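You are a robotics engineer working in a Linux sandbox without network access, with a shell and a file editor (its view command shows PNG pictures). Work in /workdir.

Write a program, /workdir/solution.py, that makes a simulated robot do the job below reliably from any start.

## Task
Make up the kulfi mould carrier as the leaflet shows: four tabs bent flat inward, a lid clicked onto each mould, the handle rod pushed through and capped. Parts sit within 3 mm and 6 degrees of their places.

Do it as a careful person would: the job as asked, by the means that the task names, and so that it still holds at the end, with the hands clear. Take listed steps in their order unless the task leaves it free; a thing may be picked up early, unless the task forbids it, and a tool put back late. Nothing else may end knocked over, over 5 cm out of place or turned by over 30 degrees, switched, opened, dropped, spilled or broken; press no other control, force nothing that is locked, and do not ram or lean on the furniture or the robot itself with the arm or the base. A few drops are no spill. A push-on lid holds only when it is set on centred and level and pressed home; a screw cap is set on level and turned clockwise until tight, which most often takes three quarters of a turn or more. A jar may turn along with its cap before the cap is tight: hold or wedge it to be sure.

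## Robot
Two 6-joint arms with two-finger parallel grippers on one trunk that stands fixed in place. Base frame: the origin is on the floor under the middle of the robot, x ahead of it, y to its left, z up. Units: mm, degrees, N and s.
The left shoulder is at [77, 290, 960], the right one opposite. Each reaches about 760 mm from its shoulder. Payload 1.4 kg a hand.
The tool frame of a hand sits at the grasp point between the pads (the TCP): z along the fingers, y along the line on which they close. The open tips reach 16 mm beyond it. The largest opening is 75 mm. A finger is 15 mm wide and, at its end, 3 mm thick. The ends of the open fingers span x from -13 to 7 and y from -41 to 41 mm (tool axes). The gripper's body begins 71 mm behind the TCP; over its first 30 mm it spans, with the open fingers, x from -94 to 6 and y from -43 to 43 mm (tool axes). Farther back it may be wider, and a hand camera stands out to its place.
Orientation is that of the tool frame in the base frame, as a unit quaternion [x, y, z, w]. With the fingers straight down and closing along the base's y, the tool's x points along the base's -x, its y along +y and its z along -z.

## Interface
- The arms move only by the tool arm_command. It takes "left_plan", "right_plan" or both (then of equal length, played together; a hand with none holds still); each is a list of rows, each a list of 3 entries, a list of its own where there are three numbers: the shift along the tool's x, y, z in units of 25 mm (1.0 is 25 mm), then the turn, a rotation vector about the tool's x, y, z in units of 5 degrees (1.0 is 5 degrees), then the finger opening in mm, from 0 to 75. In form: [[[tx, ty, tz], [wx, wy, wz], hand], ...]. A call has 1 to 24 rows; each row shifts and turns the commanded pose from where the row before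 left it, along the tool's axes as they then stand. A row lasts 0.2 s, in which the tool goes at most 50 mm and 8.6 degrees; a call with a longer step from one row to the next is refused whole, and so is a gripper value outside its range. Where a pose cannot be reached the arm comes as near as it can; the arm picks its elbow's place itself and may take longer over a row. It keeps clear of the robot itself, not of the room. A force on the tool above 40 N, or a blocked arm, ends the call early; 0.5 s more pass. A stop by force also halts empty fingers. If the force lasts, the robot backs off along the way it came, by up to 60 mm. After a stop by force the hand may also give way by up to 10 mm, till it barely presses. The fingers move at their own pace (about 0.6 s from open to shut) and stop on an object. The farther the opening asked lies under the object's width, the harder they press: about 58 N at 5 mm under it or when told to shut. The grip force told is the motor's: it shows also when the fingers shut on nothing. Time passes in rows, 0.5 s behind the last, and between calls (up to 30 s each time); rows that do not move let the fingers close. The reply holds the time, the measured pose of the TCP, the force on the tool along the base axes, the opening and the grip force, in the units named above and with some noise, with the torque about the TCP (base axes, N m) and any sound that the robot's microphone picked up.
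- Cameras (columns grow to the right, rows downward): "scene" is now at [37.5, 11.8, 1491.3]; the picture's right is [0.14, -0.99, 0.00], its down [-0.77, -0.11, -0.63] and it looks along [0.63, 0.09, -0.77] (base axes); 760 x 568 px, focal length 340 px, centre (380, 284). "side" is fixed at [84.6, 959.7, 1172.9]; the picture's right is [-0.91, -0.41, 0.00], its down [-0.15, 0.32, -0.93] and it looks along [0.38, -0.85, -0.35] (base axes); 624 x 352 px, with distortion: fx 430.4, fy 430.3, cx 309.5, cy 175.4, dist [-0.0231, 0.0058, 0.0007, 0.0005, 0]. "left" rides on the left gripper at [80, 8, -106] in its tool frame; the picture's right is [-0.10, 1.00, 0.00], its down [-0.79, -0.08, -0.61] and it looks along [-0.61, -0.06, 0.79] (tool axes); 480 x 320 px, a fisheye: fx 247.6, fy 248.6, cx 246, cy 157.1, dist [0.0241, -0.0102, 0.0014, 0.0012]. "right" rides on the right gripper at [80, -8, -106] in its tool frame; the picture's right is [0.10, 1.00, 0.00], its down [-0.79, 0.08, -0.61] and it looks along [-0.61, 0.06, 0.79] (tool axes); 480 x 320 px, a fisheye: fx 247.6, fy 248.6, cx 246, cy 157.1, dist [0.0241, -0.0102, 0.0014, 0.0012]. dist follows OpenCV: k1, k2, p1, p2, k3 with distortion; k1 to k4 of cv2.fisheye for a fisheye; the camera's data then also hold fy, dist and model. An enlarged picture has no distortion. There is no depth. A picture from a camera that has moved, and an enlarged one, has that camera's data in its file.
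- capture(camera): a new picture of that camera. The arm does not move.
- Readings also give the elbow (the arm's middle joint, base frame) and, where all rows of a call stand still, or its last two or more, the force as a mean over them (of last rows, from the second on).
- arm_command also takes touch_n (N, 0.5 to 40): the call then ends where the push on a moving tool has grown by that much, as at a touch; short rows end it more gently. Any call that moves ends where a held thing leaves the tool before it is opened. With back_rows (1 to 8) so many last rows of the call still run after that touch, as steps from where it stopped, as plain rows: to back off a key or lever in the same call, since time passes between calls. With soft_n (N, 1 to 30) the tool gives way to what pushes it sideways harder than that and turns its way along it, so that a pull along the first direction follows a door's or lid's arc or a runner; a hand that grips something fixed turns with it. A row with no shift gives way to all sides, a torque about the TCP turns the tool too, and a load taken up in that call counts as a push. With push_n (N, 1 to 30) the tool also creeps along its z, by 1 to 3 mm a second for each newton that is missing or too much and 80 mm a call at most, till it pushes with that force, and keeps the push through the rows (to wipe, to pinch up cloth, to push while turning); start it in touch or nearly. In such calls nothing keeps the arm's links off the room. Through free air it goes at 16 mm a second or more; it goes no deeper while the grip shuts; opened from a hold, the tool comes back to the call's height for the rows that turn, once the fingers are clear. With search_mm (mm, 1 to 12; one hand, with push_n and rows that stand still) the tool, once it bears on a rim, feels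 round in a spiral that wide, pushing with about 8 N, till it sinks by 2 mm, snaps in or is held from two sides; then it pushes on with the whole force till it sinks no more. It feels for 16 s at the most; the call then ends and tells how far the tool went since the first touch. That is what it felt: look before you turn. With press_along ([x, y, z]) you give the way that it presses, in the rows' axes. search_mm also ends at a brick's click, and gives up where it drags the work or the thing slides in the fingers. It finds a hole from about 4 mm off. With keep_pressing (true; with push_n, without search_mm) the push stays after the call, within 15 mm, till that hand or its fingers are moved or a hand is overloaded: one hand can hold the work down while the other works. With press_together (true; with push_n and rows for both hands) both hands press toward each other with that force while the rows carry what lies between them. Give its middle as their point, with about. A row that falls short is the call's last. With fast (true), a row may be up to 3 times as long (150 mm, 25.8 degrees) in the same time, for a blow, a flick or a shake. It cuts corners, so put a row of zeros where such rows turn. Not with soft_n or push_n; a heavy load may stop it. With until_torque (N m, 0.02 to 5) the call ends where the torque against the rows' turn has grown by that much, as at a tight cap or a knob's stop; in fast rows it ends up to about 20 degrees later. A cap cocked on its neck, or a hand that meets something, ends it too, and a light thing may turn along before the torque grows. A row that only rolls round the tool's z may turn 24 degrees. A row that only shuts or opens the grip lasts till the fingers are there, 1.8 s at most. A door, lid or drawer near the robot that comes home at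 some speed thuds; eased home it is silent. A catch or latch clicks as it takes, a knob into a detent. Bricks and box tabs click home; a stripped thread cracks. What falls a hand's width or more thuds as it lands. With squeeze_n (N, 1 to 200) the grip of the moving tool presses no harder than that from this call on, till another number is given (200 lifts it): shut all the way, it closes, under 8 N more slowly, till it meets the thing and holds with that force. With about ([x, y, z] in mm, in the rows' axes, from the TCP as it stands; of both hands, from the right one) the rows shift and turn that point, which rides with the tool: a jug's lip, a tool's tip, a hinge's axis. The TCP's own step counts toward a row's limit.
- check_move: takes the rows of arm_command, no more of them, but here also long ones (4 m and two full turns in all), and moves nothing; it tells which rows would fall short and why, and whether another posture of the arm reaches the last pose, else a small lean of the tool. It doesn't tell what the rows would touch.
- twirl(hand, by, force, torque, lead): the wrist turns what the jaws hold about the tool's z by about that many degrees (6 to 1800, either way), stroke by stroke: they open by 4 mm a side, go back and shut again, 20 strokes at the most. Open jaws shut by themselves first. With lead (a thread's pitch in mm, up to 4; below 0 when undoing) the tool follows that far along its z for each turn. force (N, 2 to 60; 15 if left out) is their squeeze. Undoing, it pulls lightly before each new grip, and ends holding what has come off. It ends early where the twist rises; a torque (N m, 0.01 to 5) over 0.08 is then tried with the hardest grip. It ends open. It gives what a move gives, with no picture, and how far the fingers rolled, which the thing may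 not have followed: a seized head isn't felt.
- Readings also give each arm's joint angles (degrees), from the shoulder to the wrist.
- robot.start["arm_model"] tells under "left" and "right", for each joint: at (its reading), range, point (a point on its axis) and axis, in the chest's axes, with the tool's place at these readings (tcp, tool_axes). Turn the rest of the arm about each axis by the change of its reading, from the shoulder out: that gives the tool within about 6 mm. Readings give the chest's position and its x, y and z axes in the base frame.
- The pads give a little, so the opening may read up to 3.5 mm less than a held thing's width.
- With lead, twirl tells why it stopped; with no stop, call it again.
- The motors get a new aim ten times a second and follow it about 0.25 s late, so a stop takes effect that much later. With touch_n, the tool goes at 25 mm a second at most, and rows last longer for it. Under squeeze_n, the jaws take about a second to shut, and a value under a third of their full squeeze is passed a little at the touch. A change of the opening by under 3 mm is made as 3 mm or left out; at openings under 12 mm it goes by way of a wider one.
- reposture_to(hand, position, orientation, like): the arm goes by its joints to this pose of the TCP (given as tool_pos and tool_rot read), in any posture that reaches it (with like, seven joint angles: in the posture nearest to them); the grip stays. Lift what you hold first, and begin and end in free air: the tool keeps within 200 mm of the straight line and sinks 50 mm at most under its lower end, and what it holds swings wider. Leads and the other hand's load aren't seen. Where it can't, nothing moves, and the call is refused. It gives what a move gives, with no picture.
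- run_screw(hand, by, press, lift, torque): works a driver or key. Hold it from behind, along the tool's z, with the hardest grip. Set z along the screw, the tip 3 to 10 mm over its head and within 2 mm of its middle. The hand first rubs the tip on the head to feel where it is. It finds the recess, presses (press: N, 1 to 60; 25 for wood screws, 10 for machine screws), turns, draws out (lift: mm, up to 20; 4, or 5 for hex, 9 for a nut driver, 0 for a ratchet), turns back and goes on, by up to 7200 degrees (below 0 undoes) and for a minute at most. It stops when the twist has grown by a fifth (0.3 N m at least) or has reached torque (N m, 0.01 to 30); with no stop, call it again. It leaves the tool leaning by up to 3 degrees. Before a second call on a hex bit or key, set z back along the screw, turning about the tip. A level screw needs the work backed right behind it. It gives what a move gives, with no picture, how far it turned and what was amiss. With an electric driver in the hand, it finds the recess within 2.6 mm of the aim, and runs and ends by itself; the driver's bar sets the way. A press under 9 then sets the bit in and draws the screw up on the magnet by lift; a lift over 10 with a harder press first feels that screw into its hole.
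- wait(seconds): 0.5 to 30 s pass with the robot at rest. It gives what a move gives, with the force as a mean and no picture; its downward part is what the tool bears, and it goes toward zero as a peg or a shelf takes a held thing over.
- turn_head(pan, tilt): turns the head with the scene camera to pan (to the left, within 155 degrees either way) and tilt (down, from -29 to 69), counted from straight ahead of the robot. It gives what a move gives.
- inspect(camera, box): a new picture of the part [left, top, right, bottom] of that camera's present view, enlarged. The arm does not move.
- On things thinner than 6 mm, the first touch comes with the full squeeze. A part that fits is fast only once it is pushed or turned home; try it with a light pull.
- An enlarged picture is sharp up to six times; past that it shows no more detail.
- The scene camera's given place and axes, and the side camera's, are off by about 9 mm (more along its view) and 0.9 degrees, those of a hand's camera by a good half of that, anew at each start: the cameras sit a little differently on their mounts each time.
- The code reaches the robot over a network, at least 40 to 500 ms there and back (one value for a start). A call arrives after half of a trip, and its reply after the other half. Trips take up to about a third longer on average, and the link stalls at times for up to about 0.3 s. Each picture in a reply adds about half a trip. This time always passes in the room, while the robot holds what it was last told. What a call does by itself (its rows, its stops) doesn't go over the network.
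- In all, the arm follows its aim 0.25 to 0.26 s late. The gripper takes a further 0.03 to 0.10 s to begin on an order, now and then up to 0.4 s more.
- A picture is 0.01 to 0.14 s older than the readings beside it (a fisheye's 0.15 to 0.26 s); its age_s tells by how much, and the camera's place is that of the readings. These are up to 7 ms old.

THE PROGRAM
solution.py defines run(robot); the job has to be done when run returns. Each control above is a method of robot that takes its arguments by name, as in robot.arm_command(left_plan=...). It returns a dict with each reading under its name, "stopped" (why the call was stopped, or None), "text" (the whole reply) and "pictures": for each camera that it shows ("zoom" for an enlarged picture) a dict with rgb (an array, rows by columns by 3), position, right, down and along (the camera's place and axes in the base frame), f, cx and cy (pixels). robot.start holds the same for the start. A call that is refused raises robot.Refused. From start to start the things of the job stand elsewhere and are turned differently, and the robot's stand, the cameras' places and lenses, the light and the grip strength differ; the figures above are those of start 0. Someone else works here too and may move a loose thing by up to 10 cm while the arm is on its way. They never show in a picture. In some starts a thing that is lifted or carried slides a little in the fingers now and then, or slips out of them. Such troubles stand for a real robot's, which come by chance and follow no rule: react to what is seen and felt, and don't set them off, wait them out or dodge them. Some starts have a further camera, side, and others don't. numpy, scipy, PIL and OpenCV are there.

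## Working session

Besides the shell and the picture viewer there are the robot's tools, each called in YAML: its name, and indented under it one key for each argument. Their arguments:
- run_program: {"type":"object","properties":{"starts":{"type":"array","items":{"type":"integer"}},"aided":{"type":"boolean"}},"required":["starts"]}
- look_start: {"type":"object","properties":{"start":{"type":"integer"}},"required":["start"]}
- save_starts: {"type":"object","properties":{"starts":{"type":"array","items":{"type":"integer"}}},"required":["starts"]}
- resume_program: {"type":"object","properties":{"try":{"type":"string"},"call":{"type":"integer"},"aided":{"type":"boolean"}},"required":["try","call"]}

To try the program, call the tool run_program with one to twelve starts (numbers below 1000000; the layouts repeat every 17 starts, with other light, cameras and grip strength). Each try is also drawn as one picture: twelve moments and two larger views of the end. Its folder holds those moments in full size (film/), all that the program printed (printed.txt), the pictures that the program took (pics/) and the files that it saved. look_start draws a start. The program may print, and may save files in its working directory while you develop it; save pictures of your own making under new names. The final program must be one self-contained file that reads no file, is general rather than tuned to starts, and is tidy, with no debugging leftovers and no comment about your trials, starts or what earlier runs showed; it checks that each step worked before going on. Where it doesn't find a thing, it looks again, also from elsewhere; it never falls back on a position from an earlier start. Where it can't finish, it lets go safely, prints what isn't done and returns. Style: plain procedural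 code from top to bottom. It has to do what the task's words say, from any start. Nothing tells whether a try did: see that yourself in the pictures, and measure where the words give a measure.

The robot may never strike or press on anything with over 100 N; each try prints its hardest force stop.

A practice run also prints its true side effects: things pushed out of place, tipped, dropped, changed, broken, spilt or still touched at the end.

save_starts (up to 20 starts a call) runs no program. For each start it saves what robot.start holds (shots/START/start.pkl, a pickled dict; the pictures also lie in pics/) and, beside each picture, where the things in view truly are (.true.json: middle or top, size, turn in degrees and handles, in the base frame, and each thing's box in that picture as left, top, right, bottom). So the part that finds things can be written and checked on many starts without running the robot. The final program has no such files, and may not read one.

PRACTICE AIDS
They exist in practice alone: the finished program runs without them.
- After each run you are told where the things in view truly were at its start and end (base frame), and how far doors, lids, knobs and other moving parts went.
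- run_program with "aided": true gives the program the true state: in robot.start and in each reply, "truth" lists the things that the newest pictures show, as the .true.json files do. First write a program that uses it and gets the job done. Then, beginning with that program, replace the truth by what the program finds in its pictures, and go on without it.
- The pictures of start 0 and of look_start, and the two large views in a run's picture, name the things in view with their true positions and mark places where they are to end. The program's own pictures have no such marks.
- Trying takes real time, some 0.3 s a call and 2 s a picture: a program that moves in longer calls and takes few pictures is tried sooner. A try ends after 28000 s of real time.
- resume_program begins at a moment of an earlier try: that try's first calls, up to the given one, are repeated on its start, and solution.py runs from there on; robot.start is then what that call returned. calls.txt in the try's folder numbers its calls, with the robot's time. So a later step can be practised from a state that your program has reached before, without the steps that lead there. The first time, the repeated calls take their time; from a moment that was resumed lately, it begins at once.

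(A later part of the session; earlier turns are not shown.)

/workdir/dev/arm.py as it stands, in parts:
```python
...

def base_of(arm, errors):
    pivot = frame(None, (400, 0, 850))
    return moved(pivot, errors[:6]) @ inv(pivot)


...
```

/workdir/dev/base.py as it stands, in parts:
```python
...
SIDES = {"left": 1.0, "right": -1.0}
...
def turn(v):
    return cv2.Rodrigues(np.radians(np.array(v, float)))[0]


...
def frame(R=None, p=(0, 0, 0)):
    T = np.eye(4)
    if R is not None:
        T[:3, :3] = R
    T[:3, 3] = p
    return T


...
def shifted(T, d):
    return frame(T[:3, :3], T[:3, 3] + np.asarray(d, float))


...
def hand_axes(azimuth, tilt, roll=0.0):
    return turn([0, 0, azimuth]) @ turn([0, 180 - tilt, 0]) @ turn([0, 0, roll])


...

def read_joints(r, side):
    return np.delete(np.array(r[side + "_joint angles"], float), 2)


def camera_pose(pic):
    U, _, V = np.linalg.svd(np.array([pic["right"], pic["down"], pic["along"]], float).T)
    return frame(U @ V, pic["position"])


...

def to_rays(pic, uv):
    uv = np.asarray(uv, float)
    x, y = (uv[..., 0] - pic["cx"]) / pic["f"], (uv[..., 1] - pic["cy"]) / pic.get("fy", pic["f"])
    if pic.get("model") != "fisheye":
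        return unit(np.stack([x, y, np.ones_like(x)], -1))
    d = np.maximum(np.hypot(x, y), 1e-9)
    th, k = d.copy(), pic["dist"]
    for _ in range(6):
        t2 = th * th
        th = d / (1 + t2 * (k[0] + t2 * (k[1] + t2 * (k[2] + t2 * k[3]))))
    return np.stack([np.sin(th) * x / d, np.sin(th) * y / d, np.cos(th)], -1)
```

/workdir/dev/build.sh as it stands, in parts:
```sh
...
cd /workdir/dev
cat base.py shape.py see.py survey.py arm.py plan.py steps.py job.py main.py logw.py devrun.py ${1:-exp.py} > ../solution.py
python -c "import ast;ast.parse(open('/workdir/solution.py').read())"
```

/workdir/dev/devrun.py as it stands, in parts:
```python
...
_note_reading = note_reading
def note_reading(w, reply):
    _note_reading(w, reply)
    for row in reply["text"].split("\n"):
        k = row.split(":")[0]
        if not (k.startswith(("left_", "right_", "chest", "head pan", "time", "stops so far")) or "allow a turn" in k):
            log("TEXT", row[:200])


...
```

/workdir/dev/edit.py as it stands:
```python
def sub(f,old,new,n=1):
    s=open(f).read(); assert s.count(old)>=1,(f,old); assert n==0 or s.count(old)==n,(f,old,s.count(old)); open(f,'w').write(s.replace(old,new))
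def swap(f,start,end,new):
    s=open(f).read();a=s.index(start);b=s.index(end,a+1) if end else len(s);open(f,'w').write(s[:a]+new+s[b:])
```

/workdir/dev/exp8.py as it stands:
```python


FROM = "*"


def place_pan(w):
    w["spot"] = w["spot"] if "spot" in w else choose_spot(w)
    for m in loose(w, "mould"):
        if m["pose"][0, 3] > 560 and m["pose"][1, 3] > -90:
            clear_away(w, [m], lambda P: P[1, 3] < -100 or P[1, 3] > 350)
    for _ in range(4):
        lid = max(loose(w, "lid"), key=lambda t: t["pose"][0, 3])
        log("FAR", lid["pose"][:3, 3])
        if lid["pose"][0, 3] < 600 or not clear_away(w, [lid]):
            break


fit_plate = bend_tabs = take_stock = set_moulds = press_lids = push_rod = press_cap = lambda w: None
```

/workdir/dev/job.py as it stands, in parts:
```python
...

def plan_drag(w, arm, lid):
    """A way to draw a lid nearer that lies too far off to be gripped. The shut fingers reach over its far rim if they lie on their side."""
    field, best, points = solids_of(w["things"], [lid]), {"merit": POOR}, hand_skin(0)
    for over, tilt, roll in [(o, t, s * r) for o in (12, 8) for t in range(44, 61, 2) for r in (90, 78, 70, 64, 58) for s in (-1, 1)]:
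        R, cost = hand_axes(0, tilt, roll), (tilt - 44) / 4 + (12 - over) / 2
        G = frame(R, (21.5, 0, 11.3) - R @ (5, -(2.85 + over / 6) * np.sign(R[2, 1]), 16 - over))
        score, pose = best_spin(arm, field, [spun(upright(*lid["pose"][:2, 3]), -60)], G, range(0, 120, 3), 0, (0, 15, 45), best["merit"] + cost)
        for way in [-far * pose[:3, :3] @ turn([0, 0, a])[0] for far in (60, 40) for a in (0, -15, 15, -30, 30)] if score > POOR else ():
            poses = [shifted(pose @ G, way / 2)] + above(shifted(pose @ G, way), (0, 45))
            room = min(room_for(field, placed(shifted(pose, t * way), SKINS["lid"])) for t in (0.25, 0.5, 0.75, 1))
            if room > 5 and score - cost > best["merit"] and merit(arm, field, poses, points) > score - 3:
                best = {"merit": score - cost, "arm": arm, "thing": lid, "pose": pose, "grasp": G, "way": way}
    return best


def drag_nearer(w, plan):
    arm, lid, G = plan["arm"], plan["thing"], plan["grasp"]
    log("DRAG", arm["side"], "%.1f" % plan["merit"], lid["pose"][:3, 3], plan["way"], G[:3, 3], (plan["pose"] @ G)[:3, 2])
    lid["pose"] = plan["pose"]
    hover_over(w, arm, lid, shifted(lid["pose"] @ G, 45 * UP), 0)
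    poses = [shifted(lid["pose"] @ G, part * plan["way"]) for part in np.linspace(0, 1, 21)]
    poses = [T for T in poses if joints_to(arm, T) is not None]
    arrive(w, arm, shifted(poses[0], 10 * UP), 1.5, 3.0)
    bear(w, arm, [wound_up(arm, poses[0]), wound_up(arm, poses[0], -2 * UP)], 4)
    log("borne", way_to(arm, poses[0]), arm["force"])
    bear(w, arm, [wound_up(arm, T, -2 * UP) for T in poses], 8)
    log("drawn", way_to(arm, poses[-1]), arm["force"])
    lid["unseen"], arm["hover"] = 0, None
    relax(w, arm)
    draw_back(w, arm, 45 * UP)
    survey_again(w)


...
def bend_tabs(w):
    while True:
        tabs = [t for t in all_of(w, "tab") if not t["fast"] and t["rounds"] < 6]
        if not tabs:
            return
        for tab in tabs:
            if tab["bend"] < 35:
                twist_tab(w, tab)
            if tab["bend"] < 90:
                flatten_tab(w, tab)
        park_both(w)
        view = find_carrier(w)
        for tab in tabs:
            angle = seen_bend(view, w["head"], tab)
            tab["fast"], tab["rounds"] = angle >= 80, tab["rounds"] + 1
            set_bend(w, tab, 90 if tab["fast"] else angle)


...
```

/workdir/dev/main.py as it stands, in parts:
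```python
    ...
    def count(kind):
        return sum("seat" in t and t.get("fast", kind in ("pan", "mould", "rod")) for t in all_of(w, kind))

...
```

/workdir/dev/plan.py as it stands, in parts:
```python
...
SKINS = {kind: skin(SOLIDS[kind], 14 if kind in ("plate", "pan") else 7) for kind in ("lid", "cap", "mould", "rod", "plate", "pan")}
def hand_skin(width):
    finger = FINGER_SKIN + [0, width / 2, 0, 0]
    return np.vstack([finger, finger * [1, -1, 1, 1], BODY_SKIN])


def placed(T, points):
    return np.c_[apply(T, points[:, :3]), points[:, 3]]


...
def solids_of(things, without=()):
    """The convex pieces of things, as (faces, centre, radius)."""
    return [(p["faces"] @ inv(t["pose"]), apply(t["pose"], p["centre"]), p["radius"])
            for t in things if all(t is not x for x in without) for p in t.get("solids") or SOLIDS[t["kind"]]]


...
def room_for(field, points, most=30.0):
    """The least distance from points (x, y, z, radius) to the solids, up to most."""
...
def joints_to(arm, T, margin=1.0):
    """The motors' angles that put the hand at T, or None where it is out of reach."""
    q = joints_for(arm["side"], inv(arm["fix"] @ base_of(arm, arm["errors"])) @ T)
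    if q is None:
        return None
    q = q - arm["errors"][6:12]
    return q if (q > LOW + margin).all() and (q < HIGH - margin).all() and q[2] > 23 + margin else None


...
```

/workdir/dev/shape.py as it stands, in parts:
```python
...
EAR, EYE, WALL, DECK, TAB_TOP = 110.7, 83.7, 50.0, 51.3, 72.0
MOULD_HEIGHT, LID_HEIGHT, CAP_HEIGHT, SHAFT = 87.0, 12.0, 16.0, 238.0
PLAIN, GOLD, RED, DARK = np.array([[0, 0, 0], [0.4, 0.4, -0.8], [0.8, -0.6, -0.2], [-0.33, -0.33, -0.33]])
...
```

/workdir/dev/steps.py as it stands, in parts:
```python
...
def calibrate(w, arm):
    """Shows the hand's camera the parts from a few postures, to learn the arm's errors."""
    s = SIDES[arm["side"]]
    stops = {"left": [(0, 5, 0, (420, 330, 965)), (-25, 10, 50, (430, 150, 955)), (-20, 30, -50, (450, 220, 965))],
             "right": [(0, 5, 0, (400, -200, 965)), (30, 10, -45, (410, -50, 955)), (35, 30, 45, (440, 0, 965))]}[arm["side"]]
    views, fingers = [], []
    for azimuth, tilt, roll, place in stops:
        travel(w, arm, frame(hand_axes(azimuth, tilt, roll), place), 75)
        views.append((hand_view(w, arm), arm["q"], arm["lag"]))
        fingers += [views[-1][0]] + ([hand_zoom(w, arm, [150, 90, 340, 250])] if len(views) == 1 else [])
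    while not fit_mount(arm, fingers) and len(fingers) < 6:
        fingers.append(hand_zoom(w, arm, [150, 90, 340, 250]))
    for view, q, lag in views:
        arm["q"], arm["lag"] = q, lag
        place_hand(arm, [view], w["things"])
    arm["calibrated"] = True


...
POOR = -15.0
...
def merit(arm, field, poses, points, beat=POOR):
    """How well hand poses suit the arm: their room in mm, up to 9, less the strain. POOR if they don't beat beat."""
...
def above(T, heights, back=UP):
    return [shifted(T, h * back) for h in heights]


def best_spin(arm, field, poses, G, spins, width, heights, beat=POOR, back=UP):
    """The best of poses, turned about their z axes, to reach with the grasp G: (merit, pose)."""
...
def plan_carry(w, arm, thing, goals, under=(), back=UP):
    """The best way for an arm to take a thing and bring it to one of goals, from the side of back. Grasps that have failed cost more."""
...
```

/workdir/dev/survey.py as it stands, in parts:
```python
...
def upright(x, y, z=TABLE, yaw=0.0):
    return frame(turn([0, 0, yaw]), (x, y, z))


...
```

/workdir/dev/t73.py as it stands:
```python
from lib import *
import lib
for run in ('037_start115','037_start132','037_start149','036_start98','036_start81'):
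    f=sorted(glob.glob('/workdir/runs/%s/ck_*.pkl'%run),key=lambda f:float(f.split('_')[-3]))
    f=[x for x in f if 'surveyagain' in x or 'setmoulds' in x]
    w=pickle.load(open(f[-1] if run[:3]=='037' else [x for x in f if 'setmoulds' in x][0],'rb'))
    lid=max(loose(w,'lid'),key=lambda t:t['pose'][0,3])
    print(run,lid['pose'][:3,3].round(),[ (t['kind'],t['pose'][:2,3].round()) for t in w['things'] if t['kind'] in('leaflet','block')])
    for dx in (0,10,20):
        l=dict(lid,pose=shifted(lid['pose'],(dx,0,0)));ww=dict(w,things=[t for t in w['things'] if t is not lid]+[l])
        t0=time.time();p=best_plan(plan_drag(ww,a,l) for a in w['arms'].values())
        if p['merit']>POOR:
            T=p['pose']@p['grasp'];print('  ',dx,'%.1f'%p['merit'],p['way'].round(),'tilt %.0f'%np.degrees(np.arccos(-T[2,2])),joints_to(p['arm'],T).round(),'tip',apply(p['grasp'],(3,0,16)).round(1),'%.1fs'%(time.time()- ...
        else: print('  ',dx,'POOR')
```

```bash
cd /workdir/dev; cat > e.py <<'E'
from edit import *
swap('job.py','def plan_drag(','def drag_nearer(','''def plan_drag(w, arm, lid):
    """A way to draw a lid nearer that lies too far off to be gripped. The shut fingers reach over its far rim if they lie on their side."""
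    others = [t for t in w["things"] if t is not lid]
    field, best = solids_of(others), {"merit": POOR}
    for over, tilt, roll in [(o, t, s * r) for o in (12, 8) for t in range(44, 61, 2) for r in (90, 78, 70, 64, 58) for s in (-1, 1)]:
        R, cost = hand_axes(0, tilt, roll), (tilt - 44) / 4 + (12 - over) / 2
        G = frame(R, (21.5, 0, 11.3) - R @ (5, -(2.85 + over / 6) * np.sign(R[2, 1]), 16 - over))
        score, pose = best_spin(arm, field, [upright(*lid["pose"][:2, 3])], G, range(-75, 76, 3), 0, (0, 15, 45), best["merit"] + cost)
        if score - cost > best["merit"]:
            best = {"merit": score - cost, "arm": arm, "thing": lid, "pose": pose, "grasp": G}
    if best["merit"] <= POOR:
        return best

    def worth(way):
        T, ends = best["pose"] @ best["grasp"], [shifted(best["pose"], part * way) for part in (0.25, 0.5, 0.7, 1)]
        free = merit(arm, field, [shifted(T, way / 2)] + above(shifted(T, way), (0, 45)), hand_skin(0))
        if free <= POOR or min(room_for(field, placed(P, SKINS["lid"])) for P in ends) < 5:
            return -np.inf
        return min(free, 3) + sum(plan_carry(dict(w, things=others), arm, dict(lid, pose=P), [])["merit"] for P in ends[2:])

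    ways = [-far * best["pose"][:3, :3] @ turn([0, 0, a])[0] for far in (90, 65, 40) for a in (0, -12, 12, -24, 24)]
    worths = [worth(way) for way in ways]
    return dict(best, way=ways[np.argmax(worths)]) if max(worths) > -np.inf else {"merit": POOR}


''')
sub('t73.py',"'%.1fs'%(time.time()-t0))","'%.1fs'%(time.time()-t0),[round(plan_carry(dict(ww,things=ww['things'][:-1]),p['arm'],dict(l,pose=shifted(l['pose'],k*p['way'])),[])['merit'],1) for k in (.4,.55,.7,.85,1)])")
sub('t73.py',"(0,10,20)","(0,8)")
E
python e.py; python t73.py
```

```text
037_start115 [721.  69. 760.] [('block', array([592., -85.])), ('leaflet', array([661., 331.]))]
   0 0.9 [-64. -10.   0.] tilt 60 [ 24.  80.  43.  -2.  97. -62.] tip [30.7  0.  11.3] 5.4s [np.float64(-6.4), np.float64(1.3), np.float64(4.7), np.float64(4.9), np.float64(4.1)]
   8 -3.4 [-64. -14.   0.] tilt 60 [ 24.  89.  25.   7. 100. -61.] tip [34.5  0.3  9.8] 5.5s [-15.0, np.float64(-0.5), np.float64(4.3), np.float64(4.6), np.float64(4.9)]
037_start132 [722.  94. 760.] [('block', array([598., -64.])), ('leaflet', array([661., 355.]))]
   0 2.6 [-90.   5.   0.] tilt 56 [ 22.  85.  30.  10.  95. -58.] tip [34.3  0.9  8.9] 4.7s [np.float64(3.4), np.float64(4.1), np.float64(5.6), np.float64(5.5), np.float64(5.0)]
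   8 0.0 [-90.   0.   0.] tilt 60 [ 23.  84.  36.   1.  98. -62.] tip [30.7  0.  11.3] 5.5s [np.float64(1.3), np.float64(4.1), np.float64(4.9), np.float64(5.5), np.float64(5.4)]
037_start149 [710.  85. 760.] [('block', array([584., -72.])), ('leaflet', array([643., 345.]))]
   0 1.2 [-90.   0.   0.] tilt 56 [ 23.  87.  27.  11.  98. -61.] tip [34.4  0.3  8.9] 5.6s [np.float64(1.5), np.float64(4.1), np.float64(5.4), np.float64(5.1), np.float64(4.8)]
   8 -2.9 [-88. -19.   0.] tilt 58 [ 23.  87.  26.   9.  98. -56.] tip [30.7  0.5 11. ] 5.7s [np.float64(-1.5), np.float64(4.8), np.float64(4.8), np.float64(5.3), np.float64(4.8)]
036_start98 [718.  89. 760.] [('block', array([596., -68.])), ('leaflet', array([654., 350.]))]
   0 2.9 [-90.   5.   0.] tilt 56 [ 23.  83.  34.   8.  95. -57.] tip [34.3  0.9  8.9] 4.6s [np.float64(2.4), np.float64(4.1), np.float64(5.5), np.float64(5.4), np.float64(5.4)]
   8 -0.2 [-88. -19.   0.] tilt 56 [ 24.  86.  29.  10.  98. -67.] tip [30.7 -0.4 10.7] 5.4s [np.float64(-0.4), np.float64(4.8), np.float64(4.8), np.float64(5.5), np.float64(5.6)]
036_start81 [714.  82. 760.] [('block', array([590., -73.])), ('leaflet', array([653., 343.]))]
   0 2.9 [-90.   5.   0.] tilt 58 [ 23.  81.  40.   2.  96. -63.] tip [34.5  0.3  9.4] 4.4s [np.float64(3.2), np.float64(4.0), np.float64(5.5), np.float64(5.5), np.float64(5.3)]
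   8 -0.6 [-90.   0.   0.] tilt 56 [ 24.  88.  26.  12.  99. -67.] tip [30.7 -0.4 10.7] 5.4s [np.float64(1.4), np.float64(4.0), np.float64(4.8), np.float64(5.5), np.float64(4.8)]
```

```bash
cd /workdir/dev; cat > final.py <<'E'
import ast,re,sys,builtins,symtable
src=''.join(open('/workdir/dev/%s.py'%m).read() for m in 'head base shape see survey arm plan steps job main'.split())
tree=ast.parse(src);cut=set()
for n in ast.walk(tree):
    for field in ('body','orelse'):
        b=getattr(n,field,None)
        if isinstance(b,list) and b:
            logs=[s for s in b if isinstance(s,ast.Expr) and isinstance(s.value,ast.Call) and getattr(s.value.func,'id','')=='log']
            assert len(logs)<len(b),n.lineno
            for s in logs: cut|=set(range(s.lineno,s.end_lineno+1))
out=''.join(l for i,l in enumerate(src.splitlines(True),1) if i not in cut)
out=re.sub(r'\n{4,}','\n\n\n',out)
open(sys.argv[1] if len(sys.argv)>1 else '/workdir/dev/clean.py','w').write(out)
tree=ast.parse(out)
loads=[n.id for n in ast.walk(tree) if isinstance(n,ast.Name) and isinstance(n.ctx,ast.Load)]
tops=[]
for n in tree.body:
    if isinstance(n,(ast.FunctionDef,ast.ClassDef)): tops.append(n.name)
    elif isinstance(n,ast.Assign): tops+=[x.id for t in n.targets for x in ast.walk(t) if isinstance(x,ast.Name) and isinstance(x.ctx,ast.Store)]
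    elif isinstance(n,(ast.Import,ast.ImportFrom)): tops+=[a.asname or a.name for a in n.names]
print('unused top:',[t for t in tops if t not in loads and t!='run'],'twice:',{t for t in tops if tops.count(t)>1})
def walk(t):
    for s in t.get_symbols():
        if s.is_global() and s.get_name() not in tops and not hasattr(builtins,s.get_name()) and s.is_referenced(): print('undefined',t.get_name(),s.get_name())
    for c in t.get_children(): walk(c)
walk(symtable.symtable(out,'x','exec'))
for f in [n for n in ast.walk(tree) if isinstance(n,ast.FunctionDef)]:
    L={n.id for n in ast.walk(f) if isinstance(n,ast.Name) and isinstance(n.ctx,ast.Load)}
    S={n.id for n in ast.walk(f) if isinstance(n,ast.Name) and isinstance(n.ctx,ast.Store)}|{a.arg for a in f.args.args}
    if S-L-{'_'}: print('unused in',f.name,S-L-{'_'})
keys=set(re.findall(r'"([a-z_ ]+)"',out))
print('keys used once:',[k for k in keys if out.count('"%s"'%k)==1 and k.replace(' ','_')+'=' not in out and len(k)<16])
print(len(out.splitlines()),'lines; longest',max(map(len,out.splitlines())),'; over 140:',sum(len(l)>140 for l in out.splitlines()))
E
cat > head.py <<'E'
"""Makes up the kulfi mould carrier: plate over the tabs, tabs bent flat, moulds, lids, rod and cap.

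The parts are found by fitting their outlines to pictures from the head and the hands. The same fits measure where a hand
truly is and how it holds a part. Each step is checked; after a mishap the table is surveyed anew and the work goes on.
Lengths are in mm, angles in degrees, forces in N; a pose is a 4 x 4 matrix in the base frame. All state is in the dict w."""

E
python final.py; grep -n '"force"\|"hang"\|"lens"' clean.py | cut -c1-150
```

```text
unused top: ['read_joints', 'to_rays', 'CAP_HEIGHT'] twice: set()
undefined top x
undefined top y
undefined top a
undefined top b
undefined top z
undefined top kind
unused in base_of {'arm'}
unused in calibrate {'s'}
keys used once: ['_tool_rot', 'tip', 'click', '_joint angles', 'short', '_tool_pos', '_plan', 'finger', 'snap', '_force', 'down', 'lids clicked on', 'cap clicked on', 'tabs bent flat']
2475 lines; longest 153 ; over 140: 8
638:            "fix": np.eye(4), "q": joints_for(side, pose), "lag": np.zeros(6), "hang": np.zeros(6),
639:            "force": np.zeros(3), "hover": None, "calibrated": False, "lens": start["pictures"][side]}
914:        arm["force"] = np.array(reply[side + "_force"], float)
1007:    arm["hang"] = np.zeros(6) if q is None else q - arm["q"]
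1062:    return link_frames(arm["side"], q + arm["hang"] + np.degrees(slopes @ np.asarray(force, float) / 1000 / STIFFNESS))[-1]
2101:    box_ = pixel_box(arm["lens"], hand_camera(arm), cloud([eye - 25 * axis], 58), 40)
2179:    close = hand_zoom(w, watcher, before["box"] if before else pixel_box(watcher["lens"], camera, points, 40))
```

```bash
cd /workdir/dev; cat > e.py <<'E'
from edit import *
import re
s=open('base.py').read()
a=s.index('def read_joints');b=s.index('def camera_pose');rj=s[a:b]
c=s.index('def to_rays');tr=s[c:]
open('base.py','w').write((s[:a]+s[b:c]).rstrip()+'\n')
open('lib.py','a').write('\n'+rj+tr)
sub('shape.py','MOULD_HEIGHT, LID_HEIGHT, CAP_HEIGHT, SHAFT = 87.0, 12.0, 16.0, 238.0','MOULD_HEIGHT, LID_HEIGHT, SHAFT = 87.0, 12.0, 238.0')
sub('arm.py','def base_of(arm, errors)','def base_of(errors)')
sub('arm.py','base_of(arm, errors)','base_of(errors)',0)
sub('plan.py','base_of(arm, arm["errors"])','base_of(arm["errors"])',0)
sub('steps.py','''    s = SIDES[arm["side"]]
    stops =''','''    stops =''')
sub('arm.py','''"hang": np.zeros(6),
            "force": np.zeros(3), "hover": None,''','''"hang": np.zeros(6),
            "hover": None,''')
sub('plan.py','''        arm["force"] = np.array(reply[side + "_force"], float)
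''','')
sub('devrun.py','''    _note_reading(w, reply)
''','''    _note_reading(w, reply)
    for side, arm in w["arms"].items():
        arm["force"] = np.array(reply[side + "_force"], float)
''')
sub('job.py','''            tab["fast"], tab["rounds"] = angle >= 80, tab["rounds"] + 1''','''            tab["fast"], tab["rounds"] = angle >= (90 if tab["rounds"] < 2 else 80), tab["rounds"] + 1''')
E
python e.py; python final.py; grep -h "tab seen" ../runs/03[367]_start*/notes.txt | sed 's/.*seen//' | tr -d '[]' | awk '{m=1;for(i=2;i<=7;i++) if($i>$m) m=i; print 20+10*m, ($m>0.13)}' | sort | uniq -c; ./build.sh; cp ../solution.py old/039.py
```

```text
unused top: [] twice: set()
undefined top x
undefined top y
undefined top a
undefined top b
undefined top z
undefined top kind
keys used once: ['tip', 'dist', 'lids clicked on', 'down', 'fy', '_tool_rot', 'cap clicked on', 'fisheye', 'model', 'cx', 'click', 'tabs bent flat', 'snap', 'cy', 'short', '_plan', 'finger', '_tool_pos']
2456 lines; longest 153 ; over 140: 8
      7 40 1
     10 50 1
    143 90 1
```

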